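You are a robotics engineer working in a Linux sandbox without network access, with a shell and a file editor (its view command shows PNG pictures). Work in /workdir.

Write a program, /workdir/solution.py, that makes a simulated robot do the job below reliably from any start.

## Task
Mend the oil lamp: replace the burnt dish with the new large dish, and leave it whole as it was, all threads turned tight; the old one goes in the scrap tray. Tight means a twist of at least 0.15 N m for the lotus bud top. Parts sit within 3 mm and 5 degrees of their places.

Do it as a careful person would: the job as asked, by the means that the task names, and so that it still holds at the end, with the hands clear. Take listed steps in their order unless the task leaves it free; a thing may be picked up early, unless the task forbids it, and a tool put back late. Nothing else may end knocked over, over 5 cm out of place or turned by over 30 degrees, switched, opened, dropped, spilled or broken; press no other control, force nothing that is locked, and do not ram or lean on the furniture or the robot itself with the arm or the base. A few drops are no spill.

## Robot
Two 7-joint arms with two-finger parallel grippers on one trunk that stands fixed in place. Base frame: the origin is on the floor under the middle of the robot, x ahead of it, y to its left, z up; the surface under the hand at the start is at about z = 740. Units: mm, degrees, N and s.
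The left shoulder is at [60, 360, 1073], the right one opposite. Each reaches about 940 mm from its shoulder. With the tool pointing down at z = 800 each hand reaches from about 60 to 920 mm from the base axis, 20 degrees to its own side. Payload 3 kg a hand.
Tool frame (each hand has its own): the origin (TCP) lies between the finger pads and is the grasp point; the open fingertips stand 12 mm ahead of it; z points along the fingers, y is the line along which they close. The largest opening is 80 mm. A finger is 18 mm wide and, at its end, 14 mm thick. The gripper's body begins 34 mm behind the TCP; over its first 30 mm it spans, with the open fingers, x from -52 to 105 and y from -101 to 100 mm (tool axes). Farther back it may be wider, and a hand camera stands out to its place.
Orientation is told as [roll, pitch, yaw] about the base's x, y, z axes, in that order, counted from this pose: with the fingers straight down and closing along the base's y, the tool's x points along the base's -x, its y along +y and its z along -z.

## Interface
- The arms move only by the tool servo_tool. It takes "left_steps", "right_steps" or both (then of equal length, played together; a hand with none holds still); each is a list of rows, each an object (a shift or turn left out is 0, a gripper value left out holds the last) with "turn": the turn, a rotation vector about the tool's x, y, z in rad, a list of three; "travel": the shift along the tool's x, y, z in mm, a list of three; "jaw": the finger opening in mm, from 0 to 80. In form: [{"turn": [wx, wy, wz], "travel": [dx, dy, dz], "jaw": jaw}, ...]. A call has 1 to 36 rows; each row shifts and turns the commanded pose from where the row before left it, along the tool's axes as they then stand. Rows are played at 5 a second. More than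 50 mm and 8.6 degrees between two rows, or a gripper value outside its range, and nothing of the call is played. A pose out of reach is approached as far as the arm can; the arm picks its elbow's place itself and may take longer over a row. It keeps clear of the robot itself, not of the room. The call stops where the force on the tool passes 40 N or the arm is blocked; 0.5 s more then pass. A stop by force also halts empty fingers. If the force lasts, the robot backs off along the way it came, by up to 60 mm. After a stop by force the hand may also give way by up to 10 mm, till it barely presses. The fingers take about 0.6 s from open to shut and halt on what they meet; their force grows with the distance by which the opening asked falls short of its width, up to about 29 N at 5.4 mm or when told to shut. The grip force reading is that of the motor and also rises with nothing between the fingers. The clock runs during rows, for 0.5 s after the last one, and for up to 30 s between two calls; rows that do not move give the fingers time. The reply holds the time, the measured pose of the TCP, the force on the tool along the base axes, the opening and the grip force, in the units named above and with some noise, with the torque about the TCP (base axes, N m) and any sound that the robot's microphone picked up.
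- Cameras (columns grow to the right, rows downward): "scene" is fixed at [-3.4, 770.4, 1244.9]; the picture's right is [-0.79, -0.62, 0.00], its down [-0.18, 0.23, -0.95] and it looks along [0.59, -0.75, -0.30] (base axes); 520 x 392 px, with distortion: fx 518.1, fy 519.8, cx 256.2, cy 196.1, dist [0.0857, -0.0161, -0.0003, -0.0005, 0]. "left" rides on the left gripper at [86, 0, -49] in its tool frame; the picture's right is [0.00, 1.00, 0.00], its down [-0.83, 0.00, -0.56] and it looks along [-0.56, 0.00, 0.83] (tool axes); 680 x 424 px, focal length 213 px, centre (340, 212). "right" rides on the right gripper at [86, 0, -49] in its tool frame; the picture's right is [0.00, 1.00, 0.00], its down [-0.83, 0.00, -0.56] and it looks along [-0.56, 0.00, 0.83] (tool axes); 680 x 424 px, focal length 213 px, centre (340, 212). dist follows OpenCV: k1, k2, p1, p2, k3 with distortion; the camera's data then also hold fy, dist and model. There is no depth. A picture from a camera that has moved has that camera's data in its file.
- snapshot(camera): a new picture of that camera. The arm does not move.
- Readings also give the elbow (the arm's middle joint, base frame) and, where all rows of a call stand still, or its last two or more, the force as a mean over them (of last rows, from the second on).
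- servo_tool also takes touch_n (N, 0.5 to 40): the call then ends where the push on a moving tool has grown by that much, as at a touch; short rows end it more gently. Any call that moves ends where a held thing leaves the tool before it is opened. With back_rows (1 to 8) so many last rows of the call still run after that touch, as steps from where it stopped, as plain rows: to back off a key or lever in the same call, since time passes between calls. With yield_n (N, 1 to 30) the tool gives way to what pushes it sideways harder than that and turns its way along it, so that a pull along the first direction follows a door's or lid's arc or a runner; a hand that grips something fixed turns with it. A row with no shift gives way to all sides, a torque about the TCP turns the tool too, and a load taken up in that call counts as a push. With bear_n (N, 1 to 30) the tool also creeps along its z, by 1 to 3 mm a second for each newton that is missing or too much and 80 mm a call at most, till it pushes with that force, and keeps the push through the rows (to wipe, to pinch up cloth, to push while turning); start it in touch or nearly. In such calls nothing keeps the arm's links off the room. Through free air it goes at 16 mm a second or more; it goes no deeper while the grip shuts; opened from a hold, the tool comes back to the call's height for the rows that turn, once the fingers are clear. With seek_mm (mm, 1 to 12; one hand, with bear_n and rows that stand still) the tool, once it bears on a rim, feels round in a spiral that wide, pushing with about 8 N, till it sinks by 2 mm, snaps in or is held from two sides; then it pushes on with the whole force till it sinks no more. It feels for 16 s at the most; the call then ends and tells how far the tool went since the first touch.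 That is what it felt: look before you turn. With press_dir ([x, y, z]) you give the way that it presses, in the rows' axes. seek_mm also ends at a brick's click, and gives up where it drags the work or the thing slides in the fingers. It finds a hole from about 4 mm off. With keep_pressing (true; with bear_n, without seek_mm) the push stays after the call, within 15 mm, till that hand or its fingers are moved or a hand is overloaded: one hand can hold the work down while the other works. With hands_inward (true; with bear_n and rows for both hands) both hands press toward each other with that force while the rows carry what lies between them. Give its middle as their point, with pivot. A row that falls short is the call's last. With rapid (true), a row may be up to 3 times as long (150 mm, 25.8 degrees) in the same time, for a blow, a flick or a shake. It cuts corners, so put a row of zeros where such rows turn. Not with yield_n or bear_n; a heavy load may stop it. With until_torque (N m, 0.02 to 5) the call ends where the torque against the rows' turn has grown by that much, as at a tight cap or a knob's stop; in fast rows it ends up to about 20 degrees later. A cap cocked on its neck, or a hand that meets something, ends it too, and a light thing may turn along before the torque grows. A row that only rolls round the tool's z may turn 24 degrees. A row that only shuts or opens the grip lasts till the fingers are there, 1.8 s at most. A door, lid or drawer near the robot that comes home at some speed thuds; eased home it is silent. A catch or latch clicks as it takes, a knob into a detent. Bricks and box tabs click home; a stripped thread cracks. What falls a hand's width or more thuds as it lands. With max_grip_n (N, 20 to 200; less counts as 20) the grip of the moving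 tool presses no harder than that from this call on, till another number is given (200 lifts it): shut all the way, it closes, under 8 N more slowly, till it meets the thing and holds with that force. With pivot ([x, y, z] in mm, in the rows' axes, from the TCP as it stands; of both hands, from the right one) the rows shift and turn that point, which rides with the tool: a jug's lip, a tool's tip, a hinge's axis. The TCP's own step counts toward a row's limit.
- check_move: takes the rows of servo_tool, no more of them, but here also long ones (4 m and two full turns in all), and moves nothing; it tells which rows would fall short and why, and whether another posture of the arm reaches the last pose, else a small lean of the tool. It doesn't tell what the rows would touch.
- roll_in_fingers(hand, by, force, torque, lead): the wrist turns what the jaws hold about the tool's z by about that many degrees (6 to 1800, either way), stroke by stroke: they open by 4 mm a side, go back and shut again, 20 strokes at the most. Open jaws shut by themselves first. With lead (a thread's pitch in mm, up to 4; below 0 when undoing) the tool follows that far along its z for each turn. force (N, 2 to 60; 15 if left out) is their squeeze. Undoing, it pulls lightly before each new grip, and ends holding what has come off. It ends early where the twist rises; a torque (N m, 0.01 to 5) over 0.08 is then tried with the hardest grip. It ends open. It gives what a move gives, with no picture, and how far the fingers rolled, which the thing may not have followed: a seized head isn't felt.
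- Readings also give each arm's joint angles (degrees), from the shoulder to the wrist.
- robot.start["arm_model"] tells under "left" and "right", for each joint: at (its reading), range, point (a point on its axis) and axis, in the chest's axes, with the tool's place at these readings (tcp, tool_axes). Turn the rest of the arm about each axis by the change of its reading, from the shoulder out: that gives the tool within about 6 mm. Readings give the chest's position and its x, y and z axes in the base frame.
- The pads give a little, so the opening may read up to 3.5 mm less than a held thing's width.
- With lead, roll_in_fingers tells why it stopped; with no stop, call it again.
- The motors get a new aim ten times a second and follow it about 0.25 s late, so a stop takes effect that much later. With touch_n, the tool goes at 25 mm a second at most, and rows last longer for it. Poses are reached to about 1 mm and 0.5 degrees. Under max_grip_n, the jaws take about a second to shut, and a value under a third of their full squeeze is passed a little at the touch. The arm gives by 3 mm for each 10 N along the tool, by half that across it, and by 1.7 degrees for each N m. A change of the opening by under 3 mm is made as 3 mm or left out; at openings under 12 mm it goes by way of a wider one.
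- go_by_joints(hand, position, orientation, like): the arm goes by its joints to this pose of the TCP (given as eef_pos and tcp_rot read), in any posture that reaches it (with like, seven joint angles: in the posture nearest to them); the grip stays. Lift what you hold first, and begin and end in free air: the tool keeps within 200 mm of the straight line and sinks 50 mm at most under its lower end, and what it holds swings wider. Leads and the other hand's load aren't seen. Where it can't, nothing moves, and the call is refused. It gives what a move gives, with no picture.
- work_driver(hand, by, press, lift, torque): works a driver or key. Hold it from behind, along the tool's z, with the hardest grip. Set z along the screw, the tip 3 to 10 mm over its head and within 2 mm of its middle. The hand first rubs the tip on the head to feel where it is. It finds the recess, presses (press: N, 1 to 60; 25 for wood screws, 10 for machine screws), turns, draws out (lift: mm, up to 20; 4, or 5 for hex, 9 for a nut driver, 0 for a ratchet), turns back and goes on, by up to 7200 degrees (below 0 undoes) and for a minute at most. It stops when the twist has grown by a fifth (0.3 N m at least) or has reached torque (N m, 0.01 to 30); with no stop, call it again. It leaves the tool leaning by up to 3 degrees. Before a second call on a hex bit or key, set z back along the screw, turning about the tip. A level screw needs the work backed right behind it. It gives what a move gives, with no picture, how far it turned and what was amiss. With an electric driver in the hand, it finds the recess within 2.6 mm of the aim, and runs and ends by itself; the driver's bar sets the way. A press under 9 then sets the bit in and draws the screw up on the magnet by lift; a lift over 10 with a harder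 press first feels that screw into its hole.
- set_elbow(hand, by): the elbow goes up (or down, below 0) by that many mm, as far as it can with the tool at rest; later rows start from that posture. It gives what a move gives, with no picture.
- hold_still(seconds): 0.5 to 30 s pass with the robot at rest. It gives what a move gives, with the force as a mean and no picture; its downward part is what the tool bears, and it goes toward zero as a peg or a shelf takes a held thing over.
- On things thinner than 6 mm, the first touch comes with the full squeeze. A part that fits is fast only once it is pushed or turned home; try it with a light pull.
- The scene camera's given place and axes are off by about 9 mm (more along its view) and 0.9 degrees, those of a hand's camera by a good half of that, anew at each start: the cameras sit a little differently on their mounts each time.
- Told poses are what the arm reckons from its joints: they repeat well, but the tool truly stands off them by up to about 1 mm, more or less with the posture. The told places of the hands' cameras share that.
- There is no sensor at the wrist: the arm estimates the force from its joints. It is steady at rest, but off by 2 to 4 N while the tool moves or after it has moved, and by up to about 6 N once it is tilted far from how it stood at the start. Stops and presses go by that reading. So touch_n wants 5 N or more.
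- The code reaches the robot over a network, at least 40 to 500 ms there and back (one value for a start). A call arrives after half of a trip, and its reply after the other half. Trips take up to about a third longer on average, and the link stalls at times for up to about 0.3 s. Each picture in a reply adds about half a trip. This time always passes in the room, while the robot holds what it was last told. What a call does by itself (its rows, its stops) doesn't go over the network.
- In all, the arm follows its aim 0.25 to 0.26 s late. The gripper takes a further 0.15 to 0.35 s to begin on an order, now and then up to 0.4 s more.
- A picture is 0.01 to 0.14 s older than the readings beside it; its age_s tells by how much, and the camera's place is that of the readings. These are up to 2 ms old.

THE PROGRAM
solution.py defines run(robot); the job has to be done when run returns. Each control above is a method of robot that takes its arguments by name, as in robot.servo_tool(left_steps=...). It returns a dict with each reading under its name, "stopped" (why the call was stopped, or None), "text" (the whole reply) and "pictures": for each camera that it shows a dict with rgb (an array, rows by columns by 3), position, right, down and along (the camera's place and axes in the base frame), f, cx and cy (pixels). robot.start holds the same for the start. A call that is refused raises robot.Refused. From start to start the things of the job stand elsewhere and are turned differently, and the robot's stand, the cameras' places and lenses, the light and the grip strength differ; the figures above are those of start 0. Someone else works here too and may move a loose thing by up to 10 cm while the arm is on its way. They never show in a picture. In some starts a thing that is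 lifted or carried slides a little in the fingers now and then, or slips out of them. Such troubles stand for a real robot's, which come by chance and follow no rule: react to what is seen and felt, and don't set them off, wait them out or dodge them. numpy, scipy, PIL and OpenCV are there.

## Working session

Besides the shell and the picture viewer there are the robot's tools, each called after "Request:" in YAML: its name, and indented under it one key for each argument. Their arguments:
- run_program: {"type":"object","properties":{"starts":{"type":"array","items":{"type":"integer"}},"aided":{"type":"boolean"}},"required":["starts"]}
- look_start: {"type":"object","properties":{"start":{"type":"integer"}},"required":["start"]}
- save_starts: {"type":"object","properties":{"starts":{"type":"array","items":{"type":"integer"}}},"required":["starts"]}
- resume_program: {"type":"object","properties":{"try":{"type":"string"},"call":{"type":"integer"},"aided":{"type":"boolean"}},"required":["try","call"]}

Start 0 reads:
clock: 0.0
left_eef_pos: [488.9, 440.2, 1124.8]
left_tcp_rot: [0.0, 0.0, 0.1]
left_wrist_force: [0.0, 0.0, 0.0]
left_wrist_torque: [0.0, 0.0, 0.0]
left_finger_gap: 80.0
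left_grasp_force: 0.1
left_joint angles: [-10.9, -21.5, 0.3, 133.2, 0.1, 68.2, -10.6]
left_elbow: [22.0, 352.1, 1396.9]
right_eef_pos: [551.4, -131.3, 1135.7]
right_tcp_rot: [-0.1, 0.0, 0.1]
right_wrist_force: [0.0, 0.0, 0.0]
right_wrist_torque: [0.0, 0.0, 0.0]
right_finger_gap: 80.0
right_grasp_force: 0.0
right_joint angles: [19.3, -3.2, 5.6, 112.7, 0.3, 70.5, 24.7]
right_elbow: [117.8, -330.8, 1393.1]
chest position: [-0.0, -0.1, 1073.0]
chest axes: [[1.0, 0.0004, 0.0], [-0.0004, 1.0, 0.0], [0.0, 0.0, 1.0]]
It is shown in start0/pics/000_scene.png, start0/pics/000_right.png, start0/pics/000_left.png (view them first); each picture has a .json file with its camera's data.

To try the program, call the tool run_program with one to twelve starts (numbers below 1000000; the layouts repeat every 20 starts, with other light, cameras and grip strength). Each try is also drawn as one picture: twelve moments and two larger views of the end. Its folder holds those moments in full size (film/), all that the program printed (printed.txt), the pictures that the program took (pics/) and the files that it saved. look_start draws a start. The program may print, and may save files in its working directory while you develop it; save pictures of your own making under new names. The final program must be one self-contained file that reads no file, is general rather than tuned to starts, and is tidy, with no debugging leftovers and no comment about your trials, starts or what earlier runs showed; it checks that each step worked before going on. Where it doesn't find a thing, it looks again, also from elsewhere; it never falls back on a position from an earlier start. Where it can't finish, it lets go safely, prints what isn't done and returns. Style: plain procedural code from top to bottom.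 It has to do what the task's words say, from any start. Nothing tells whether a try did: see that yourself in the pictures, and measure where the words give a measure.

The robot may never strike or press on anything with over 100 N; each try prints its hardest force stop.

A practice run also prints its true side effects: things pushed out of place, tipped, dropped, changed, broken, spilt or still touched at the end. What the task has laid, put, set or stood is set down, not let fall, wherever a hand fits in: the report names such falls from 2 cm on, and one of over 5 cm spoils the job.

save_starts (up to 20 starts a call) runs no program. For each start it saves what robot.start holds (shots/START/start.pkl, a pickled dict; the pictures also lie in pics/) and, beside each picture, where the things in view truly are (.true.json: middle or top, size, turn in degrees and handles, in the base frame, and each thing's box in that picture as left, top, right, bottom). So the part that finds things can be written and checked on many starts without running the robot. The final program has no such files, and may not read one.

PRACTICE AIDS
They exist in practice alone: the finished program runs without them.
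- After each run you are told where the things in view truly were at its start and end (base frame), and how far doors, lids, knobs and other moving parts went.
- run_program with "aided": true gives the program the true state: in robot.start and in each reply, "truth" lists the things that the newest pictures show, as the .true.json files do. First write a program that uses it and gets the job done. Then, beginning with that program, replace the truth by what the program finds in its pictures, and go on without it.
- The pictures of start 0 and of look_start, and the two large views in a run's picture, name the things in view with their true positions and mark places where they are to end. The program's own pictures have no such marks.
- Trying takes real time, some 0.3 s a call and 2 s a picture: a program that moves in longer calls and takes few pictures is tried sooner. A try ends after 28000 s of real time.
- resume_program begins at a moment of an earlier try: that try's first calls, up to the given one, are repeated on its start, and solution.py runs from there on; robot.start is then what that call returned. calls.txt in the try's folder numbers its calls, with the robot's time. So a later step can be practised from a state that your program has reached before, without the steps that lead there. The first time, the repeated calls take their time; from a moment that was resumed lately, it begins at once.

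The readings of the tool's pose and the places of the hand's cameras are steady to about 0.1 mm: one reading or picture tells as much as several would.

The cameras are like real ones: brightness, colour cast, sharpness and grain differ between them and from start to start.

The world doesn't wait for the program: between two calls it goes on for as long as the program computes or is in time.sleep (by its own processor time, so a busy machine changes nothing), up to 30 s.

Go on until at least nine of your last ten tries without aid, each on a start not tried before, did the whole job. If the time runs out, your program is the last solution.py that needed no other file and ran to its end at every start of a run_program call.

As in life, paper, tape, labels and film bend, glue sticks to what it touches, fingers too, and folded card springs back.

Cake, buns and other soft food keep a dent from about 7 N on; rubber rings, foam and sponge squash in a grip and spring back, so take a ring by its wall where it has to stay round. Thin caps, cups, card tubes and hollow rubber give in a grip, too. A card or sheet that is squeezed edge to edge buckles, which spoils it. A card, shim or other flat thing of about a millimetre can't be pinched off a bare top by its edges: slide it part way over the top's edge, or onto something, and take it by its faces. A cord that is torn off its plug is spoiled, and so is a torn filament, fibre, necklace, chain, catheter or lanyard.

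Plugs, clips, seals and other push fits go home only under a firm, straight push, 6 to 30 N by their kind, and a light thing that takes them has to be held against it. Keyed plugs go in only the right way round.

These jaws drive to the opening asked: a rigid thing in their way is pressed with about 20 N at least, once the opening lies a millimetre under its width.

```bash
cd /workdir; ls -laR . | head -50; cat start0/pics/*.json
```

```text
.:
total 16
drwxr-xr-x  4 agent agent 4096 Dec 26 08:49 .
drwxr-xr-x 22 root  root  4096 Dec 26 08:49 ..
drwxr-xr-x  2 agent agent 4096 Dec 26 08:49 pics
drwxr-xr-x  3 agent agent 4096 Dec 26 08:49 start0

./pics:
total 8
drwxr-xr-x 2 agent agent 4096 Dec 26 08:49 .
drwxr-xr-x 4 agent agent 4096 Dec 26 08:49 ..

./start0:
total 12
drwxr-xr-x 3 agent agent 4096 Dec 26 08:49 .
drwxr-xr-x 4 agent agent 4096 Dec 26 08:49 ..
drwxr-xr-x 2 agent agent 4096 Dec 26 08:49 pics

./start0/pics:
total 1020
drwxr-xr-x 2 agent agent   4096 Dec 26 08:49 .
drwxr-xr-x 3 agent agent   4096 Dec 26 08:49 ..
-rw-r--r-- 1 agent agent    192 Jan  1  1970 000_left.json
-rw-r--r-- 1 agent agent 387898 Jan  1  1970 000_left.png
-rw-r--r-- 1 agent agent    195 Jan  1  1970 000_right.json
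-rw-r--r-- 1 agent agent 354397 Jan  1  1970 000_right.png
-rw-r--r-- 1 agent agent    274 Jan  1  1970 000_scene.json
-rw-r--r-- 1 agent agent 277801 Jan  1  1970 000_scene.png
{"position": [402.5, 439.8, 1173.3], "right": [-0.0012, 1.0, 0.001], "down": [0.8266, 0.0004, 0.5628], "along": [0.5628, 0.0015, -0.8266], "f": 212.9, "cx": 340.0, "cy": 212.0, "age_s": 0.046}{"position": [465.7, -130.7, 1184.4], "right": [-0.0014, 1.0, -0.0006], "down": [0.8268, 0.0014, 0.5624], "along": [0.5624, 0.0002, -0.8268], "f": 212.9, "cx": 340.0, "cy": 212.0, "age_s": 0.045}{"position": [-3.4, 770.4, 1244.9], "right": [-0.7869, -0.6171, 0.0], "down": [-0.183, 0.2333, -0.955], "along": [0.5894, -0.7515, -0.2965], "f": 518.1, "cx": 256.2, "cy": 196.1, "fy": 519.8, "dist": [0.0857, -0.0161, -0.0003, -0.0005, 0], "model": "radial", "age_s": 0.111}
```

View /workdir/start0/pics/000_scene.png

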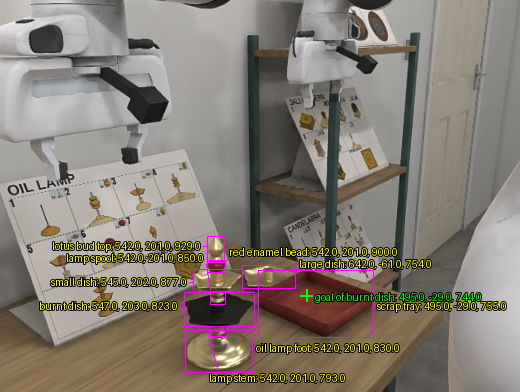

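View /workdir/start0/pics/000_right.png

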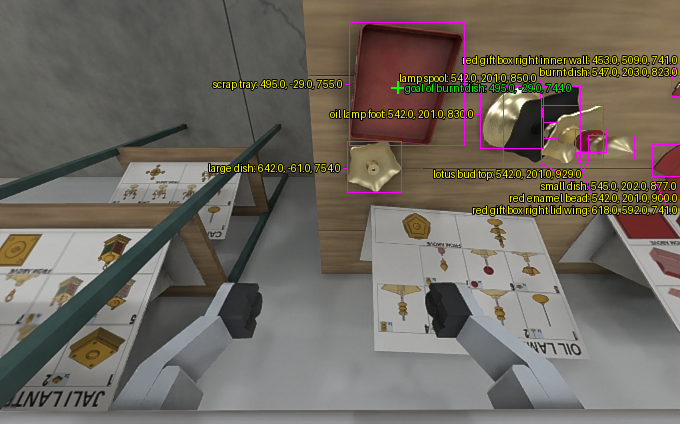

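View /workdir/start0/pics/000_left.png

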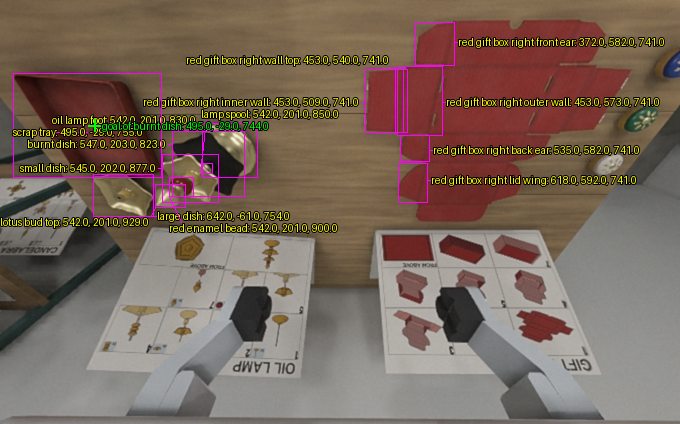

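Request:
save_starts:
  starts: [0,1,2,3,4,5,6,7,8,9,10,11,12,13,14,15,16,17,18,19]

```text
shots/0: start.pkl, pics/000_scene.true.json, pics/000_right.true.json, pics/000_left.true.json
shots/1: start.pkl, pics/000_scene.true.json, pics/000_right.true.json, pics/000_left.true.json
shots/2: start.pkl, pics/000_scene.true.json, pics/000_right.true.json, pics/000_left.true.json
shots/3: start.pkl, pics/000_scene.true.json, pics/000_right.true.json, pics/000_left.true.json
shots/4: start.pkl, pics/000_scene.true.json, pics/000_right.true.json, pics/000_left.true.json
shots/5: start.pkl, pics/000_scene.true.json, pics/000_right.true.json, pics/000_left.true.json
shots/6: start.pkl, pics/000_scene.true.json, pics/000_right.true.json, pics/000_left.true.json
shots/7: start.pkl, pics/000_scene.true.json, pics/000_right.true.json, pics/000_left.true.json
shots/8: start.pkl, pics/000_scene.true.json, pics/000_right.true.json, pics/000_left.true.json
shots/9: start.pkl, pics/000_scene.true.json, pics/000_right.true.json, pics/000_left.true.json
shots/10: start.pkl, pics/000_scene.true.json, pics/000_right.true.json, pics/000_left.true.json
shots/11: start.pkl, pics/000_scene.true.json, pics/000_right.true.json, pics/000_left.true.json
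shots/12: start.pkl, pics/000_scene.true.json, pics/000_right.true.json, pics/000_left.true.json
shots/13: start.pkl, pics/000_scene.true.json, pics/000_right.true.json, pics/000_left.true.json
shots/14: start.pkl, pics/000_scene.true.json, pics/000_right.true.json, pics/000_left.true.json
shots/15: start.pkl, pics/000_scene.true.json, pics/000_right.true.json, pics/000_left.true.json
shots/16: start.pkl, pics/000_scene.true.json, pics/000_right.true.json, pics/000_left.true.json
shots/17: start.pkl, pics/000_scene.true.json, pics/000_right.true.json, pics/000_left.true.json
shots/18: start.pkl, pics/000_scene.true.json, pics/000_right.true.json, pics/000_left.true.json
shots/19: start.pkl, pics/000_scene.true.json, pics/000_right.true.json, pics/000_left.true.json
```

```bash
cd /workdir; ls shots/0 shots/0/pics; cat shots/0/pics/000_right.true.json; echo; cat shots/0/pics/000_scene.true.json; python3 -c "
import pickle
d=pickle.load(open('shots/0/start.pkl','rb'))
for k,v in d.items():
    if k=='pictures':
        for c,p in v.items(): print(c,{a:(b if a!='rgb' else b.shape) for a,b in p.items()})
    else: print(k,v)
"; nproc; free -g; python3 -V; pip list 2>/dev/null
```

```text
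shots/0:
pics
start.pkl

shots/0/pics:
000_left.json
000_left.png
000_left.true.json
000_right.json
000_right.png
000_right.true.json
000_scene.json
000_scene.png
000_scene.true.json
{"time_s": 0.0, "things": [{"name": "oil lamp foot", "centre": [542.0, 201.0, 830.0], "size": [112.0, 112.0, 180.0], "yaw": 108.0, "tilt": 0, "foot_top_z": [740.0, 920.0], "box": [480, 85, 543, 148]}, {"name": "lamp stem", "centre": [542.0, 201.0, 793.0], "size": [32.0, 32.0, 31.0], "yaw": 108.0, "tilt": 0, "foot_top_z": [778.0, 809.0]}, {"name": "large dish", "centre": [642.0, -61.0, 754.0], "size": [118.0, 112.0, 28.0], "yaw": 103.0, "tilt": 0, "foot_top_z": [740.0, 768.0], "box": [347, 141, 401, 192]}, {"name": "lamp spool", "centre": [542.0, 201.0, 850.0], "size": [24.0, 24.0, 26.0], "yaw": 108.0, "tilt": 0, "foot_top_z": [837.0, 863.0], "box": [543, 122, 557, 138]}, {"name": "small dish", "centre": [545.0, 202.0, 877.0], "size": [80.0, 76.0, 28.0], "yaw": 108.0, "tilt": 0, "foot_top_z": [863.0, 891.0], "box": [541, 105, 603, 163]}, {"name": "red enamel bead", "centre": [542.0, 201.0, 900.0], "size": [29.0, 29.0, 18.0], "yaw": 108.0, "tilt": 0, "foot_top_z": [891.0, 909.0], "box": [575, 129, 606, 152]}, {"name": "lotus bud top", "centre": [542.0, 201.0, 929.0], "size": [28.0, 28.0, 40.0], "yaw": 108.0, "tilt": 0, "foot_top_z": [909.0, 949.0], "box": [588, 135, 634, 159]}, {"name": "burnt dish", "centre": [547.0, 203.0, 823.0], "size": [118.0, 112.0, 28.0], "yaw": 108.0, "tilt": 0, "foot_top_z": [809.0, 837.0], "box": [503, 86, 580, 163]}, {"name": "scrap", "top": [495.0, -29.0, 744.0], "size": [164.0, 154.0], "yaw": -5.0}, {"name": "red gift box right inner wall", "centre": [453.0, 509.0, 741.0], "handles": [[453.0, 488.0, 741.0]], "moves": "turns", "axis": [-1.0, 0.0, 0.0], "pivot": [453.0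, 537.0, 741.0], "now": 0.0, "shut_open": [90.0, 0.0], "box": [671, 81, 680, 96]}, {"name": "red gift box right wall top", "centre": [453.0, 540.0, 741.0], "moves": "turns", "axis": [-1.0, 0.0, 0.0], "pivot": [453.0, 544.0, 741.0], "now": 0.0, "shut_open": [90.0, 0.0]}, {"name": "scrap tray", "centre": [495.0, -29.0, 755.0], "size": [170.0, 160.0, 30.0], "yaw": -5.0, "tilt": 0, "foot_top_z": [740.0, 770.0], "box": [349, 22, 464, 145]}, {"name": "red gift box right outer wall", "centre": [453.0, 573.0, 741.0], "moves": "turns", "axis": [-1.0, 0.0, 0.0], "pivot": [453.0, 602.0, 741.0], "now": -0.0, "shut_open": [90.0, 0.0]}, {"name": "red gift box right back ear", "centre": [535.0, 582.0, 741.0], "handles": [[531.0, 563.0, 741.0]], "moves": "turns", "axis": [-1.0, 0.0, 0.0], "pivot": [537.0, 605.0, 741.0], "now": 0.0, "shut_open": [90.0, 0.0]}, {"name": "red gift box right front ear", "centre": [372.0, 582.0, 741.0], "handles": [[376.0, 563.0, 741.0]], "moves": "turns", "axis": [-1.0, 0.0, 0.0], "pivot": [370.0, 605.0, 741.0], "now": -0.0, "shut_open": [90.0, 0.0]}, {"name": "red gift box right lid wing", "centre": [618.0, 592.0, 741.0], "handles": [[629.0, 572.0, 741.0]], "moves": "turns", "axis": [-1.0, 0.0, 0.0], "pivot": [616.0, 613.0, 741.0], "now": 0.0, "shut_open": [90.0, 0.0], "box": [652, 144, 680, 176]}]}
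{"time_s": 0.0, "things": [{"name": "oil lamp foot", "centre": [542.0, 201.0, 830.0], "size": [112.0, 112.0, 180.0], "yaw": 108.0, "tilt": 0, "foot_top_z": [740.0, 920.0], "box": [185, 330, 252, 372]}, {"name": "lamp stem", "centre": [542.0, 201.0, 793.0], "size": [32.0, 32.0, 31.0], "yaw": 108.0, "tilt": 0, "foot_top_z": [778.0, 809.0], "box": [209, 326, 227, 336]}, {"name": "large dish", "centre": [642.0, -61.0, 754.0], "size": [118.0, 112.0, 28.0], "yaw": 103.0, "tilt": 0, "foot_top_z": [740.0, 768.0], "box": [242, 265, 295, 288]}, {"name": "lamp spool", "centre": [542.0, 201.0, 850.0], "size": [24.0, 24.0, 26.0], "yaw": 108.0, "tilt": 0, "foot_top_z": [837.0, 863.0], "box": [210, 291, 225, 304]}, {"name": "small dish", "centre": [545.0, 202.0, 877.0], "size": [80.0, 76.0, 28.0], "yaw": 108.0, "tilt": 0, "foot_top_z": [863.0, 891.0], "box": [193, 269, 242, 292]}, {"name": "red enamel bead", "centre": [542.0, 201.0, 900.0], "size": [29.0, 29.0, 18.0], "yaw": 108.0, "tilt": 0, "foot_top_z": [891.0, 909.0], "box": [207, 260, 225, 272]}, {"name": "lotus bud top", "centre": [542.0, 201.0, 929.0], "size": [28.0, 28.0, 40.0], "yaw": 108.0, "tilt": 0, "foot_top_z": [909.0, 949.0], "box": [207, 236, 224, 262]}, {"name": "burnt dish", "centre": [547.0, 203.0, 823.0], "size": [118.0, 112.0, 28.0], "yaw": 108.0, "tilt": 0, "foot_top_z": [809.0, 837.0], "box": [184, 292, 254, 326]}, {"name": "scrap", "top": [495.0, -29.0, 744.0], "size": [164.0, 154.0], "yaw": -5.0}, {"name": "red gift box right inner wall", "centre": [453.0, 509.0, 741.0], "handles": [[453.0, 488.0, 741.0]], "moves": "turns", "axis": [-1.0, 0.0, 0.0], "pivot": [453.0, 537.0, 741.0], "now": 0.0, "shut_open": [90.0, 0.0]}, {"name": "red gift box right wall top", "centre": [453.0, 540.0, 741.0], "moves": "turns", "axis":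 [-1.0, 0.0, 0.0], "pivot": [453.0, 544.0, 741.0], "now": 0.0, "shut_open": [90.0, 0.0]}, {"name": "scrap tray", "centre": [495.0, -29.0, 755.0], "size": [170.0, 160.0, 30.0], "yaw": -5.0, "tilt": 0, "foot_top_z": [740.0, 770.0], "box": [258, 270, 373, 337]}, {"name": "red gift box right outer wall", "centre": [453.0, 573.0, 741.0], "moves": "turns", "axis": [-1.0, 0.0, 0.0], "pivot": [453.0, 602.0, 741.0], "now": -0.0, "shut_open": [90.0, 0.0]}, {"name": "red gift box right back ear", "centre": [535.0, 582.0, 741.0], "handles": [[531.0, 563.0, 741.0]], "moves": "turns", "axis": [-1.0, 0.0, 0.0], "pivot": [537.0, 605.0, 741.0], "now": 0.0, "shut_open": [90.0, 0.0]}, {"name": "red gift box right front ear", "centre": [372.0, 582.0, 741.0], "handles": [[376.0, 563.0, 741.0]], "moves": "turns", "axis": [-1.0, 0.0, 0.0], "pivot": [370.0, 605.0, 741.0], "now": -0.0, "shut_open": [90.0, 0.0]}, {"name": "red gift box right lid wing", "centre": [618.0, 592.0, 741.0], "handles": [[629.0, 572.0, 741.0]], "moves": "turns", "axis": [-1.0, 0.0, 0.0], "pivot": [616.0, 613.0, 741.0], "now": 0.0, "shut_open": [90.0, 0.0]}]}stopped None
text clock: 0.0
left_eef_pos: [488.9, 440.2, 1124.8]
left_tcp_rot: [0.0, 0.0, 0.1]
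left_wrist_force: [0.0, 0.0, 0.0]
left_wrist_torque: [0.0, 0.0, 0.0]
left_finger_gap: 80.0
left_grasp_force: 0.1
left_joint angles: [-10.9, -21.5, 0.3, 133.2, 0.1, 68.2, -10.6]
left_elbow: [22.0, 352.1, 1396.9]
right_eef_pos: [551.4, -131.3, 1135.7]
right_tcp_rot: [-0.1, 0.0, 0.1]
right_wrist_force: [0.0, 0.0, 0.0]
right_wrist_torque: [0.0, 0.0, 0.0]
right_finger_gap: 80.0
right_grasp_force: 0.0
right_joint angles: [19.3, -3.2, 5.6, 112.7, 0.3, 70.5, 24.7]
right_elbow: [117.8, -330.8, 1393.1]
chest position: [-0.0, -0.1, 1073.0]
chest axes: [[1.0, 0.0004, 0.0], [-0.0004, 1.0, 0.0], [0.0, 0.0, 1.0]]
clock 0.0
left_eef_pos [488.9, 440.2, 1124.8]
left_tcp_rot [0.0, 0.0, 0.1]
left_wrist_force [0.0, 0.0, 0.0]
left_wrist_torque [0.0, 0.0, 0.0]
left_finger_gap 80.0
left_grasp_force 0.1
left_joint angles [-10.9, -21.5, 0.3, 133.2, 0.1, 68.2, -10.6]
left_elbow [22.0, 352.1, 1396.9]
right_eef_pos [551.4, -131.3, 1135.7]
right_tcp_rot [-0.1, 0.0, 0.1]
right_wrist_force [0.0, 0.0, 0.0]
right_wrist_torque [0.0, 0.0, 0.0]
right_finger_gap 80.0
right_grasp_force 0.0
right_joint angles [19.3, -3.2, 5.6, 112.7, 0.3, 70.5, 24.7]
right_elbow [117.8, -330.8, 1393.1]
chest position [-0.0, -0.1, 1073.0]
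chest axes [[1.0, 0.0004, 0.0], [-0.0004, 1.0, 0.0], [0.0, 0.0, 1.0]]
scene {'position': array([  -3.4,  770.4, 1244.9]), 'right': array([-0.7869, -0.6171,  0.    ]), 'down': array([-0.183 ,  0.2333, -0.955 ]), 'along': array([ 0.5894, -0.7515, -0.2965]), 'f': 518.1, 'cx': 256.2, 'cy': 196.1, 'fy': 519.8, 'dist': array([ 0.0857, -0.0161, -0.0003, -0.0005,  0.    ]), 'model': 'radial', 'age_s': 0.111, 'rgb': (392, 520, 3)}
right {'position': array([ 465.7, -130.7, 1184.4]), 'right': array([-1.4e-03,  1.0e+00, -6.0e-04]), 'down': array([0.8268, 0.0014, 0.5624]), 'along': array([ 5.624e-01,  2.000e-04, -8.268e-01]), 'f': 212.9, 'cx': 340.0, 'cy': 212.0, 'age_s': 0.045, 'rgb': (424, 680, 3)}
left {'position': array([ 402.5,  439.8, 1173.3]), 'right': array([-0.0012,  1.    ,  0.001 ]), 'down': array([8.266e-01, 4.000e-04, 5.628e-01]), 'along': array([ 0.5628,  0.0015, -0.8266]), 'f': 212.9, 'cx': 340.0, 'cy': 212.0, 'age_s': 0.046, 'rgb': (424, 680, 3)}
arm_model {'left': {'at': [-10.89, -21.48, 0.29, 133.21, 0.07, 68.25, -10.59], 'range': [[-164.0, 164.0], [-99.0, 99.0], [-164.0, 164.0], [6.0, 174.0], [-164.0, 164.0], [-33.0, 179.0], [-209.0, 119.0]], 'point': [[60.0, 360.0, 0.0], [60.0, 360.0, 0.0], [-53.6, 338.1, 294.0], [21.8, 352.2, 324.3], [402.4, 423.7, 258.7], [402.4, 423.7, 258.7], [488.9, 440.1, 151.8]], 'axis': [[0.0, 0.0, -1.0], [-0.1889, 0.982, 0.0], [0.3596, 0.0692, -0.9305], [-0.1843, 0.9829, 0.0018], [-0.9129, -0.1719, 0.3702], [-0.1847, 0.9828, 0.0007], [-0.0003, -0.0008, 1.0]], 'slides': [False, False, False, False, False, False, False], 'tcp': [489.0, 440.1, 51.8], 'tool_axes': [[-1.0, -0.0009, -0.0003], [-0.0009, 1.0, 0.0008], [0.0003, 0.0008, -1.0]]}, 'right': {'at': [19.25, -3.22, 5.57, 112.72, 0.3, 70.54, 24.67], 'range': [[-164.0, 164.0], [-99.0, 99.0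], [-164.0, 164.0], [6.0, 174.0], [-164.0, 164.0], [-33.0, 179.0], [-209.0, 119.0]], 'point': [[60.0, -360.0, 0.0], [60.0, -360.0, 0.0], [43.3, -365.8, 315.5], [118.0, -331.3, 320.1], [471.7, -168.1, 269.6], [471.7, -168.1, 269.6], [551.5, -131.4, 162.5]], 'axis': [[0.0, 0.0, 1.0], [-0.3297, 0.9441, 0.0], [-0.053, -0.0185, 0.9984], [-0.4196, 0.9077, -0.0054], [0.8563, 0.3938, -0.3341], [-0.418, 0.9084, -0.0005], [-0.0007, -0.0009, -1.0]], 'slides': [False, False, False, False, False, False, False], 'tcp': [551.5, -131.5, 62.5], 'tool_axes': [[-1.0, -0.0007, 0.0007], [-0.0007, 1.0, -0.0009], [-0.0007, -0.0009, -1.0]]}}
2
               total        used        free      shared  buff/cache   available
Mem:               3           0           3           0           0           3
Swap:              0           0           0
Python 3.13.15
```

```bash
cd /workdir; cat > survey.py <<'E'
import json,pickle,glob
for s in range(20):
    T={}
    for c in ['scene','left','right']:
        for t in json.load(open(f'shots/{s}/pics/000_{c}.true.json'))['things']:
            T.setdefault(t['name'],t)
    d=pickle.load(open(f'shots/{s}/start.pkl','rb'))
    print('==',s,d['left_eef_pos'],d['right_eef_pos'],d['pictures']['scene']['position'],d['chest position'])
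    oth=[]
    for n,t in T.items():
        if any(k in n for k in ['lamp','dish','bead','lotus','scrap tray']):
            print('   ',n,t.get('centre'),t.get('size'),t.get('yaw'),t.get('foot_top_z'))
        else: oth.append(n)
    print('    other:',oth[:8],len(oth))
E
python3 survey.py; python3 -c "
import numpy,scipy,cv2,PIL;print(numpy.__version__,scipy.__version__,cv2.__version__,PIL.__version__)"
```

```text
== 0 [488.9, 440.2, 1124.8] [551.4, -131.3, 1135.7] [  -3.4  770.4 1244.9] [-0.0, -0.1, 1073.0]
    oil lamp foot [542.0, 201.0, 830.0] [112.0, 112.0, 180.0] 108.0 [740.0, 920.0]
    lamp stem [542.0, 201.0, 793.0] [32.0, 32.0, 31.0] 108.0 [778.0, 809.0]
    large dish [642.0, -61.0, 754.0] [118.0, 112.0, 28.0] 103.0 [740.0, 768.0]
    lamp spool [542.0, 201.0, 850.0] [24.0, 24.0, 26.0] 108.0 [837.0, 863.0]
    small dish [545.0, 202.0, 877.0] [80.0, 76.0, 28.0] 108.0 [863.0, 891.0]
    red enamel bead [542.0, 201.0, 900.0] [29.0, 29.0, 18.0] 108.0 [891.0, 909.0]
    lotus bud top [542.0, 201.0, 929.0] [28.0, 28.0, 40.0] 108.0 [909.0, 949.0]
    burnt dish [547.0, 203.0, 823.0] [118.0, 112.0, 28.0] 108.0 [809.0, 837.0]
    scrap tray [495.0, -29.0, 755.0] [170.0, 160.0, 30.0] -5.0 [740.0, 770.0]
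    other: ['scrap', 'red gift box right inner wall', 'red gift box right wall top', 'red gift box right outer wall', 'red gift box right back ear', 'red gift box right front ear', 'red gift box right lid wing'] 7
== 1 [589.8, 315.8, 1170.1] [660.3, -130.1, 1140.4] [ 150.  -542.4 1392.5] [0.1, 0.1, 1073.0]
    oil lamp foot [523.0, 137.0, 830.0] [112.0, 112.0, 180.0] 120.0 [740.0, 920.0]
    lamp stem [523.0, 137.0, 793.0] [32.0, 32.0, 31.0] 120.0 [778.0, 809.0]
    large dish [712.0, -83.0, 754.0] [118.0, 112.0, 28.0] 105.0 [740.0, 768.0]
    lamp spool [523.0, 137.0, 850.0] [24.0, 24.0, 26.0] 120.0 [837.0, 863.0]
    small dish [527.0, 139.0, 877.0] [80.0, 76.0, 28.0] 120.0 [863.0, 891.0]
    red enamel bead [523.0, 137.0, 900.0] [29.0, 29.0, 18.0] 120.0 [891.0, 909.0]
    lotus bud top [523.0, 137.0, 929.0] [28.0, 28.0, 40.0] 120.0 [909.0, 949.0]
    burnt dish [528.0, 140.0, 823.0] [118.0, 112.0, 28.0] 120.0 [809.0, 837.0]
    scrap tray [521.0, -100.0, 755.0] [170.0, 160.0, 30.0] -90.0 [740.0, 770.0]
    oil lamp leaflet [923.0, 4.0, 873.0] [420.0, 193.0, 265.0] -87.0 [740.0, 1005.0]
    other: ['scrap'] 1
== 2 [459.2, 238.3, 1101.6] [631.1, -234.5, 1160.1] [   -3.4 -1474.7  1285.6] [0.1, 0.1, 1073.1]
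    oil lamp foot [497.0, 93.0, 830.0] [112.0, 112.0, 180.0] 113.0 [740.0, 920.0]
    lamp stem [497.0, 93.0, 793.0] [32.0, 32.0, 31.0] 113.0 [778.0, 809.0]
    large dish [585.0, -121.0, 754.0] [118.0, 112.0, 28.0] 96.0 [740.0, 768.0]
    lamp spool [497.0, 93.0, 850.0] [24.0, 24.0, 26.0] 113.0 [837.0, 863.0]
    small dish [500.0, 94.0, 877.0] [80.0, 76.0, 28.0] 113.0 [863.0, 891.0]
    red enamel bead [497.0, 93.0, 900.0] [29.0, 29.0, 18.0] 113.0 [891.0, 909.0]
    lotus bud top [497.0, 93.0, 929.0] [28.0, 28.0, 40.0] 113.0 [909.0, 949.0]
    burnt dish [502.0, 95.0, 823.0] [118.0, 112.0, 28.0] 113.0 [809.0, 837.0]
    oil lamp leaflet [779.0, 14.0, 873.0] [420.0, 193.0, 265.0] -86.0 [740.0, 1005.0]
    other: ['scrap', 'red gift box right inner wall', 'red gift box right wall top', 'red gift box right outer wall', 'red gift box right back ear'] 5
== 3 [462.8, 389.7, 1195.4] [675.6, -139.9, 1143.5] [ 488.4  920.4 1196.1] [-0.0, 0.0, 1073.1]
    oil lamp foot [687.0, 270.0, 830.0] [112.0, 112.0, 180.0] 75.0 [740.0, 920.0]
    lamp stem [687.0, 270.0, 793.0] [32.0, 32.0, 31.0] 75.0 [778.0, 809.0]
    large dish [718.0, 6.0, 754.0] [118.0, 112.0, 28.0] 77.0 [740.0, 768.0]
    lamp spool [687.0, 270.0, 850.0] [24.0, 24.0, 26.0] 75.0 [837.0, 863.0]
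    small dish [691.0, 269.0, 877.0] [80.0, 76.0, 28.0] 75.0 [863.0, 891.0]
    red enamel bead [687.0, 270.0, 900.0] [29.0, 29.0, 18.0] 75.0 [891.0, 909.0]
    lotus bud top [687.0, 270.0, 929.0] [28.0, 28.0, 40.0] 75.0 [909.0, 949.0]
    burnt dish [693.0, 268.0, 823.0] [118.0, 112.0, 28.0] 75.0 [809.0, 837.0]
    scrap tray [521.0, 0.0, 755.0] [170.0, 160.0, 30.0] -90.0 [740.0, 770.0]
    other: ['scrap'] 1
== 4 [505.3, 399.7, 1112.2] [651.0, -173.4, 1162.8] [ 281.1  910.1 1219. ] [-0.1, -0.0, 1072.9]
    oil lamp foot [445.0, 161.0, 830.0] [112.0, 112.0, 180.0] 123.0 [740.0, 920.0]
    lamp stem [445.0, 161.0, 793.0] [32.0, 32.0, 31.0] 123.0 [778.0, 809.0]
    large dish [596.0, -37.0, 754.0] [118.0, 112.0, 28.0] 111.0 [740.0, 768.0]
    lamp spool [445.0, 161.0, 850.0] [24.0, 24.0, 26.0] 123.0 [837.0, 863.0]
    small dish [449.0, 164.0, 877.0] [80.0, 76.0, 28.0] 123.0 [863.0, 891.0]
    red enamel bead [445.0, 161.0, 900.0] [29.0, 29.0, 18.0] 123.0 [891.0, 909.0]
    lotus bud top [445.0, 161.0, 929.0] [28.0, 28.0, 40.0] 123.0 [909.0, 949.0]
    burnt dish [450.0, 165.0, 823.0] [118.0, 112.0, 28.0] 123.0 [809.0, 837.0]
    other: ['scrap', 'red gift box right inner wall', 'red gift box right back ear', 'red gift box right wall top', 'red gift box right lid wing', 'red gift box right outer wall', 'red gift box right front ear', 'red gift box back wall'] 8
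== 5 [536.4, 439.3, 1115.4] [650.1, -72.7, 1124.6] [ -80.6 -929.  1145.5] [-0.1, 0.2, 1072.9]
    oil lamp foot [604.0, 209.0, 830.0] [112.0, 112.0, 180.0] 72.0 [740.0, 920.0]
    lamp stem [604.0, 209.0, 793.0] [32.0, 32.0, 31.0] 72.0 [778.0, 809.0]
    large dish [577.0, -20.0, 754.0] [118.0, 112.0, 28.0] 90.0 [740.0, 768.0]
    lamp spool [604.0, 209.0, 850.0] [24.0, 24.0, 26.0] 72.0 [837.0, 863.0]
    small dish [607.0, 207.0, 877.0] [80.0, 76.0, 28.0] 72.0 [863.0, 891.0]
    red enamel bead [604.0, 209.0, 900.0] [29.0, 29.0, 18.0] 72.0 [891.0, 909.0]
    lotus bud top [604.0, 209.0, 929.0] [28.0, 28.0, 40.0] 72.0 [909.0, 949.0]
    burnt dish [609.0, 207.0, 823.0] [118.0, 112.0, 28.0] 72.0 [809.0, 837.0]
    oil lamp leaflet [850.0, 64.0, 873.0] [420.0, 193.0, 265.0] -86.0 [740.0, 1005.0]
    other: ['scrap', 'red gift box right inner wall', 'red gift box right back ear', 'red gift box right wall top', 'red gift box right outer wall', 'red gift box right lid wing', 'red gift box right front ear'] 7
== 6 [577.9, 290.0, 1121.9] [528.3, -241.2, 1163.5] [ 129.7 1010.1 1539.3] [0.1, -0.1, 1072.8]
    oil lamp foot [425.0, 102.0, 830.0] [112.0, 112.0, 180.0] 124.0 [740.0, 920.0]
    lamp stem [425.0, 102.0, 793.0] [32.0, 32.0, 31.0] 124.0 [778.0, 809.0]
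    large dish [562.0, -186.0, 754.0] [118.0, 112.0, 28.0] 85.0 [740.0, 768.0]
    lamp spool [425.0, 102.0, 850.0] [24.0, 24.0, 26.0] 124.0 [837.0, 863.0]
    small dish [429.0, 104.0, 877.0] [80.0, 76.0, 28.0] 124.0 [863.0, 891.0]
    red enamel bead [425.0, 102.0, 900.0] [29.0, 29.0, 18.0] 124.0 [891.0, 909.0]
    lotus bud top [425.0, 102.0, 929.0] [28.0, 28.0, 40.0] 124.0 [909.0, 949.0]
    burnt dish [430.0, 105.0, 823.0] [118.0, 112.0, 28.0] 124.0 [809.0, 837.0]
    oil lamp leaflet [770.0, 51.0, 873.0] [420.0, 193.0, 265.0] -92.0 [740.0, 1005.0]
    scrap tray [371.0, -200.0, 755.0] [170.0, 160.0, 30.0] -90.0 [740.0, 770.0]
    other: ['scrap', 'red gift box right lid wing', 'red gift box right back ear', 'red gift box right inner wall', 'red gift box right wall top', 'red gift box right outer wall'] 6
== 7 [445.2, 257.8, 1128.8] [562.9, -107.8, 1188.1] [  31.  -895.3 1622.2] [-0.0, 0.1, 1073.1]
    oil lamp foot [576.0, 184.0, 830.0] [112.0, 112.0, 180.0] 79.0 [740.0, 920.0]
    lamp stem [576.0, 184.0, 793.0] [32.0, 32.0, 31.0] 79.0 [778.0, 809.0]
    large dish [579.0, 28.0, 754.0] [118.0, 112.0, 28.0] 98.0 [740.0, 768.0]
    lamp spool [576.0, 184.0, 850.0] [24.0, 24.0, 26.0] 79.0 [837.0, 863.0]
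    small dish [580.0, 183.0, 877.0] [80.0, 76.0, 28.0] 79.0 [863.0, 891.0]
    red enamel bead [576.0, 184.0, 900.0] [29.0, 29.0, 18.0] 79.0 [891.0, 909.0]
    lotus bud top [576.0, 184.0, 929.0] [28.0, 28.0, 40.0] 79.0 [909.0, 949.0]
    burnt dish [582.0, 183.0, 823.0] [118.0, 112.0, 28.0] 79.0 [809.0, 837.0]
    other: ['scrap', 'red gift box right inner wall'] 2
== 8 [472.9, 433.0, 1171.0] [484.3, -29.0, 1192.6] [ 256.6  934.6 1224. ] [-0.1, 0.1, 1072.9]
    oil lamp foot [447.0, 199.0, 830.0] [112.0, 112.0, 180.0] 106.0 [740.0, 920.0]
    lamp stem [447.0, 199.0, 793.0] [32.0, 32.0, 31.0] 106.0 [778.0, 809.0]
    large dish [614.0, -61.0, 754.0] [118.0, 112.0, 28.0] 103.0 [740.0, 768.0]
    lamp spool [447.0, 199.0, 850.0] [24.0, 24.0, 26.0] 106.0 [837.0, 863.0]
    small dish [451.0, 200.0, 877.0] [80.0, 76.0, 28.0] 106.0 [863.0, 891.0]
    red enamel bead [447.0, 199.0, 900.0] [29.0, 29.0, 18.0] 106.0 [891.0, 909.0]
    lotus bud top [447.0, 199.0, 929.0] [28.0, 28.0, 40.0] 106.0 [909.0, 949.0]
    burnt dish [453.0, 201.0, 823.0] [118.0, 112.0, 28.0] 106.0 [809.0, 837.0]
    other: ['scrap', 'red gift box right inner wall', 'red gift box right wall top'] 3
== 9 [511.2, 391.5, 1102.7] [504.9, -156.6, 1122.7] [ 233.3 -628.1 1447.7] [-0.1, 0.1, 1073.1]
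    oil lamp foot [375.0, 163.0, 830.0] [112.0, 112.0, 180.0] 120.0 [740.0, 920.0]
    large dish [590.0, -114.0, 754.0] [118.0, 112.0, 28.0] 89.0 [740.0, 768.0]
    lamp spool [375.0, 163.0, 850.0] [24.0, 24.0, 26.0] 120.0 [837.0, 863.0]
    small dish [379.0, 165.0, 877.0] [80.0, 76.0, 28.0] 120.0 [863.0, 891.0]
    red enamel bead [375.0, 163.0, 900.0] [29.0, 29.0, 18.0] 120.0 [891.0, 909.0]
    lotus bud top [375.0, 163.0, 929.0] [28.0, 28.0, 40.0] 120.0 [909.0, 949.0]
    burnt dish [381.0, 166.0, 823.0] [118.0, 112.0, 28.0] 120.0 [809.0, 837.0]
    scrap tray [397.0, -163.0, 755.0] [170.0, 160.0, 30.0] 110.0 [740.0, 770.0]
    other: ['scrap', 'red gift box right back ear', 'red gift box right inner wall', 'red gift box right lid wing', 'red gift box right wall top', 'red gift box right outer wall', 'red gift box right front ear', 'red gift box back wall'] 8
== 10 [435.6, 396.6, 1159.9] [541.7, -103.3, 1097.4] [  15.2 1087.3 1390.1] [-0.1, 0.1, 1072.9]
    oil lamp foot [653.0, 255.0, 830.0] [112.0, 112.0, 180.0] 96.0 [740.0, 920.0]
    lamp stem [653.0, 255.0, 793.0] [32.0, 32.0, 31.0] 96.0 [778.0, 809.0]
    large dish [689.0, 18.0, 754.0] [118.0, 112.0, 28.0] 94.0 [740.0, 768.0]
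    lamp spool [653.0, 255.0, 850.0] [24.0, 24.0, 26.0] 96.0 [837.0, 863.0]
    small dish [657.0, 255.0, 877.0] [80.0, 76.0, 28.0] 96.0 [863.0, 891.0]
    red enamel bead [653.0, 255.0, 900.0] [29.0, 29.0, 18.0] 96.0 [891.0, 909.0]
    lotus bud top [653.0, 255.0, 929.0] [28.0, 28.0, 40.0] 96.0 [909.0, 949.0]
    burnt dish [659.0, 255.0, 823.0] [118.0, 112.0, 28.0] 96.0 [809.0, 837.0]
    scrap tray [476.0, -23.0, 755.0] [170.0, 160.0, 30.0] -55.0 [740.0, 770.0]
    other: ['scrap', 'red gift box right inner wall', 'red gift box right wall top'] 3
== 11 [552.9, 221.3, 1178.1] [629.0, -209.6, 1183.3] [ 294.6  715.  1231.1] [-0.1, 0.0, 1073.2]
    oil lamp foot [486.0, 89.0, 830.0] [112.0, 112.0, 180.0] 159.0 [740.0, 920.0]
    lamp stem [486.0, 89.0, 793.0] [32.0, 32.0, 31.0] 159.0 [778.0, 809.0]
    large dish [665.0, -75.0, 754.0] [118.0, 112.0, 28.0] 102.0 [740.0, 768.0]
    lamp spool [486.0, 89.0, 850.0] [24.0, 24.0, 26.0] 159.0 [837.0, 863.0]
    small dish [487.0, 93.0, 877.0] [80.0, 76.0, 28.0] 159.0 [863.0, 891.0]
    red enamel bead [486.0, 89.0, 900.0] [29.0, 29.0, 18.0] 159.0 [891.0, 909.0]
    lotus bud top [486.0, 89.0, 929.0] [28.0, 28.0, 40.0] 159.0 [909.0, 949.0]
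    burnt dish [488.0, 95.0, 823.0] [118.0, 112.0, 28.0] 159.0 [809.0, 837.0]
    other: ['scrap'] 1
== 12 [583.5, 112.9, 1089.0] [567.3, -269.6, 1130.5] [ 106.9 -670.6 1486.7] [-0.1, 0.1, 1073.2]
    oil lamp foot [592.0, -35.0, 830.0] [112.0, 112.0, 180.0] 83.0 [740.0, 920.0]
    lamp stem [592.0, -35.0, 793.0] [32.0, 32.0, 31.0] 83.0 [778.0, 809.0]
    large dish [594.0, -152.0, 754.0] [118.0, 112.0, 28.0] 92.0 [740.0, 768.0]
    lamp spool [592.0, -35.0, 850.0] [24.0, 24.0, 26.0] 83.0 [837.0, 863.0]
    small dish [596.0, -35.0, 877.0] [80.0, 76.0, 28.0] 83.0 [863.0, 891.0]
    red enamel bead [592.0, -35.0, 900.0] [29.0, 29.0, 18.0] 83.0 [891.0, 909.0]
    lotus bud top [592.0, -35.0, 929.0] [28.0, 28.0, 40.0] 83.0 [909.0, 949.0]
    burnt dish [598.0, -35.0, 823.0] [118.0, 112.0, 28.0] 83.0 [809.0, 837.0]
    oil lamp leaflet [796.0, -13.0, 873.0] [420.0, 193.0, 265.0] -97.0 [740.0, 1005.0]
    scrap tray [371.0, -200.0, 755.0] [170.0, 160.0, 30.0] -90.0 [740.0, 770.0]
    other: ['scrap'] 1
== 13 [514.1, 465.6, 1152.7] [571.4, -37.8, 1189.9] [-114.  -250.2 1427.3] [0.0, -0.1, 1073.1]
    oil lamp foot [384.0, 219.0, 830.0] [112.0, 112.0, 180.0] 116.0 [740.0, 920.0]
    large dish [553.0, 15.0, 754.0] [118.0, 112.0, 28.0] 102.0 [740.0, 768.0]
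    lamp spool [384.0, 219.0, 850.0] [24.0, 24.0, 26.0] 116.0 [837.0, 863.0]
    small dish [388.0, 221.0, 877.0] [80.0, 76.0, 28.0] 116.0 [863.0, 891.0]
    red enamel bead [384.0, 219.0, 900.0] [29.0, 29.0, 18.0] 116.0 [891.0, 909.0]
    lotus bud top [384.0, 219.0, 929.0] [28.0, 28.0, 40.0] 116.0 [909.0, 949.0]
    burnt dish [389.0, 221.0, 823.0] [118.0, 112.0, 28.0] 116.0 [809.0, 837.0]
    other: ['scrap', 'red gift box right inner wall', 'red gift box right wall top', 'red gift box right back ear'] 4
== 14 [451.9, 267.2, 1113.6] [634.4, -183.2, 1192.7] [ 223.8 -561.  1502.6] [-0.0, 0.0, 1073.0]
    oil lamp foot [536.0, 123.0, 830.0] [112.0, 112.0, 180.0] 89.0 [740.0, 920.0]
    lamp stem [536.0, 123.0, 793.0] [32.0, 32.0, 31.0] 89.0 [778.0, 809.0]
    large dish [630.0, -58.0, 754.0] [118.0, 112.0, 28.0] 109.0 [740.0, 768.0]
    lamp spool [536.0, 123.0, 850.0] [24.0, 24.0, 26.0] 89.0 [837.0, 863.0]
    small dish [540.0, 123.0, 877.0] [80.0, 76.0, 28.0] 89.0 [863.0, 891.0]
    red enamel bead [536.0, 123.0, 900.0] [29.0, 29.0, 18.0] 89.0 [891.0, 909.0]
    lotus bud top [536.0, 123.0, 929.0] [28.0, 28.0, 40.0] 89.0 [909.0, 949.0]
    burnt dish [542.0, 123.0, 823.0] [118.0, 112.0, 28.0] 89.0 [809.0, 837.0]
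    other: ['scrap', 'red gift box right inner wall'] 2
== 15 [473.7, 304.5, 1180.6] [630.2, -217.0, 1113.9] [ 236.8 -615.6 1458.9] [0.1, 0.0, 1072.9]
    oil lamp foot [380.0, 130.0, 830.0] [112.0, 112.0, 180.0] 100.0 [740.0, 920.0]
    lamp stem [381.0, 130.0, 793.0] [32.0, 32.0, 31.0] 100.0 [778.0, 809.0]
    large dish [500.0, -182.0, 754.0] [118.0, 112.0, 28.0] 92.0 [740.0, 768.0]
    lamp spool [381.0, 130.0, 850.0] [24.0, 24.0, 26.0] 100.0 [837.0, 863.0]
    small dish [384.0, 131.0, 877.0] [80.0, 76.0, 28.0] 100.0 [863.0, 891.0]
    red enamel bead [381.0, 130.0, 900.0] [29.0, 29.0, 18.0] 100.0 [891.0, 909.0]
    lotus bud top [380.0, 130.0, 929.0] [28.0, 28.0, 40.0] 100.0 [909.0, 949.0]
    burnt dish [386.0, 131.0, 823.0] [118.0, 112.0, 28.0] 100.0 [809.0, 837.0]
    oil lamp leaflet [805.0, 5.0, 873.0] [420.0, 193.0, 265.0] -88.0 [740.0, 1005.0]
    scrap tray [564.0, 13.0, 755.0] [170.0, 160.0, 30.0] 167.0 [740.0, 770.0]
    other: ['scrap'] 1
== 16 [532.4, 267.5, 1126.0] [513.8, -200.8, 1168.0] [ 101.1  728.1 1279.3] [0.1, 0.1, 1073.2]
    oil lamp foot [406.0, 47.0, 830.0] [112.0, 112.0, 180.0] 146.0 [740.0, 920.0]
    lamp stem [406.0, 47.0, 793.0] [32.0, 32.0, 31.0] 146.0 [778.0, 809.0]
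    large dish [598.0, -195.0, 754.0] [118.0, 112.0, 28.0] 99.0 [740.0, 768.0]
    lamp spool [406.0, 47.0, 850.0] [24.0, 24.0, 26.0] 146.0 [837.0, 863.0]
    small dish [408.0, 51.0, 877.0] [80.0, 76.0, 28.0] 146.0 [863.0, 891.0]
    red enamel bead [406.0, 47.0, 900.0] [29.0, 29.0, 18.0] 146.0 [891.0, 909.0]
    lotus bud top [406.0, 47.0, 929.0] [28.0, 28.0, 40.0] 146.0 [909.0, 949.0]
    burnt dish [409.0, 52.0, 823.0] [118.0, 112.0, 28.0] 146.0 [809.0, 837.0]
    other: ['scrap', 'red gift box right inner wall', 'red gift box right wall top', 'red gift box right back ear', 'red gift box right outer wall', 'red gift box right lid wing', 'red gift box right front ear'] 7
== 17 [380.8, 349.6, 1092.3] [517.8, -84.2, 1151.4] [ 158.6 -762.5 1662.9] [-0.3, -0.0, 1073.2]
    oil lamp foot [525.0, 231.0, 830.0] [112.0, 112.0, 180.0] 139.0 [740.0, 920.0]
    large dish [702.0, -26.0, 754.0] [118.0, 112.0, 28.0] 93.0 [740.0, 768.0]
    lamp spool [525.0, 231.0, 850.0] [24.0, 24.0, 26.0] 139.0 [837.0, 863.0]
    small dish [528.0, 234.0, 877.0] [80.0, 76.0, 28.0] 139.0 [863.0, 891.0]
    red enamel bead [525.0, 231.0, 900.0] [29.0, 29.0, 18.0] 139.0 [891.0, 909.0]
    lotus bud top [525.0, 231.0, 929.0] [28.0, 28.0, 40.0] 139.0 [909.0, 949.0]
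    burnt dish [529.0, 235.0, 823.0] [118.0, 112.0, 28.0] 139.0 [809.0, 837.0]
    scrap tray [504.0, -33.0, 755.0] [170.0, 160.0, 30.0] -97.0 [740.0, 770.0]
    other: ['scrap', 'red gift box right inner wall', 'red gift box right wall top', 'red gift box right front ear', 'red gift box right outer wall'] 5
== 18 [598.3, 226.6, 1152.1] [540.3, -270.9, 1174.4] [ 138.9 -710.1 1276.3] [0.0, 0.0, 1072.8]
    oil lamp foot [525.0, 82.0, 830.0] [112.0, 112.0, 180.0] 89.0 [740.0, 920.0]
    lamp stem [525.0, 82.0, 793.0] [32.0, 32.0, 31.0] 89.0 [778.0, 809.0]
    large dish [668.0, -235.0, 754.0] [118.0, 112.0, 28.0] 99.0 [740.0, 768.0]
    lamp spool [525.0, 82.0, 850.0] [24.0, 24.0, 26.0] 89.0 [837.0, 863.0]
    small dish [529.0, 82.0, 877.0] [80.0, 76.0, 28.0] 89.0 [863.0, 891.0]
    red enamel bead [525.0, 82.0, 900.0] [29.0, 29.0, 18.0] 89.0 [891.0, 909.0]
    lotus bud top [525.0, 82.0, 929.0] [28.0, 28.0, 40.0] 89.0 [909.0, 949.0]
    burnt dish [531.0, 82.0, 823.0] [118.0, 112.0, 28.0] 89.0 [809.0, 837.0]
    scrap tray [471.0, -200.0, 755.0] [170.0, 160.0, 30.0] -90.0 [740.0, 770.0]
    other: ['scrap', 'red gift box right inner wall'] 2
== 19 [439.5, 433.1, 1126.7] [518.9, -60.7, 1144.7] [ 238.4  912.3 1174.8] [-0.0, 0.0, 1073.0]
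    oil lamp foot [486.0, 262.0, 830.0] [112.0, 112.0, 180.0] 123.0 [740.0, 920.0]
    lamp stem [486.0, 262.0, 793.0] [32.0, 32.0, 31.0] 123.0 [778.0, 809.0]
    large dish [616.0, 44.0, 754.0] [118.0, 112.0, 28.0] 95.0 [740.0, 768.0]
    lamp spool [486.0, 262.0, 850.0] [24.0, 24.0, 26.0] 123.0 [837.0, 863.0]
    small dish [490.0, 264.0, 877.0] [80.0, 76.0, 28.0] 123.0 [863.0, 891.0]
    red enamel bead [486.0, 262.0, 900.0] [29.0, 29.0, 18.0] 123.0 [891.0, 909.0]
    lotus bud top [486.0, 262.0, 929.0] [28.0, 28.0, 40.0] 123.0 [909.0, 949.0]
    burnt dish [491.0, 265.0, 823.0] [118.0, 112.0, 28.0] 123.0 [809.0, 837.0]
    scrap tray [421.0, -50.0, 755.0] [170.0, 160.0, 30.0] -90.0 [740.0, 770.0]
    other: ['scrap', 'red gift box right inner wall', 'red gift box right wall top', 'red gift box right outer wall', 'red gift box right front ear', 'red gift box right back ear'] 6
2.3.5 1.16.1 4.12.0 12.3.0
```

```bash
cd /workdir; mkdir -p view; cat > sheet.py <<'E'
import pickle,numpy as np,cv2,sys
for cam in ['scene','left','right']:
    ims=[]
    for s in range(20):
        d=pickle.load(open(f'shots/{s}/start.pkl','rb'))
        im=d['pictures'][cam]['rgb'].copy()
        im=np.ascontiguousarray(im)
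        cv2.putText(im,str(s),(5,25),0,0.9,(255,255,0),2)
        ims.append(im)
    print(cam,set(i.shape for i in ims))
    for part in range(2):
        sub=ims[part*10:part*10+10]
        while len(sub)<12: sub.append(np.zeros_like(sub[0]))
        rows=[np.hstack(sub[r*3:r*3+3]) for r in range(4)]
        cv2.imwrite(f'view/sheet_{cam}_{part}.png',np.vstack(rows)[:,:,::-1])
E
python3 sheet.py
```

```text
scene {(392, 520, 3)}
left {(424, 680, 3)}
right {(424, 680, 3)}
```

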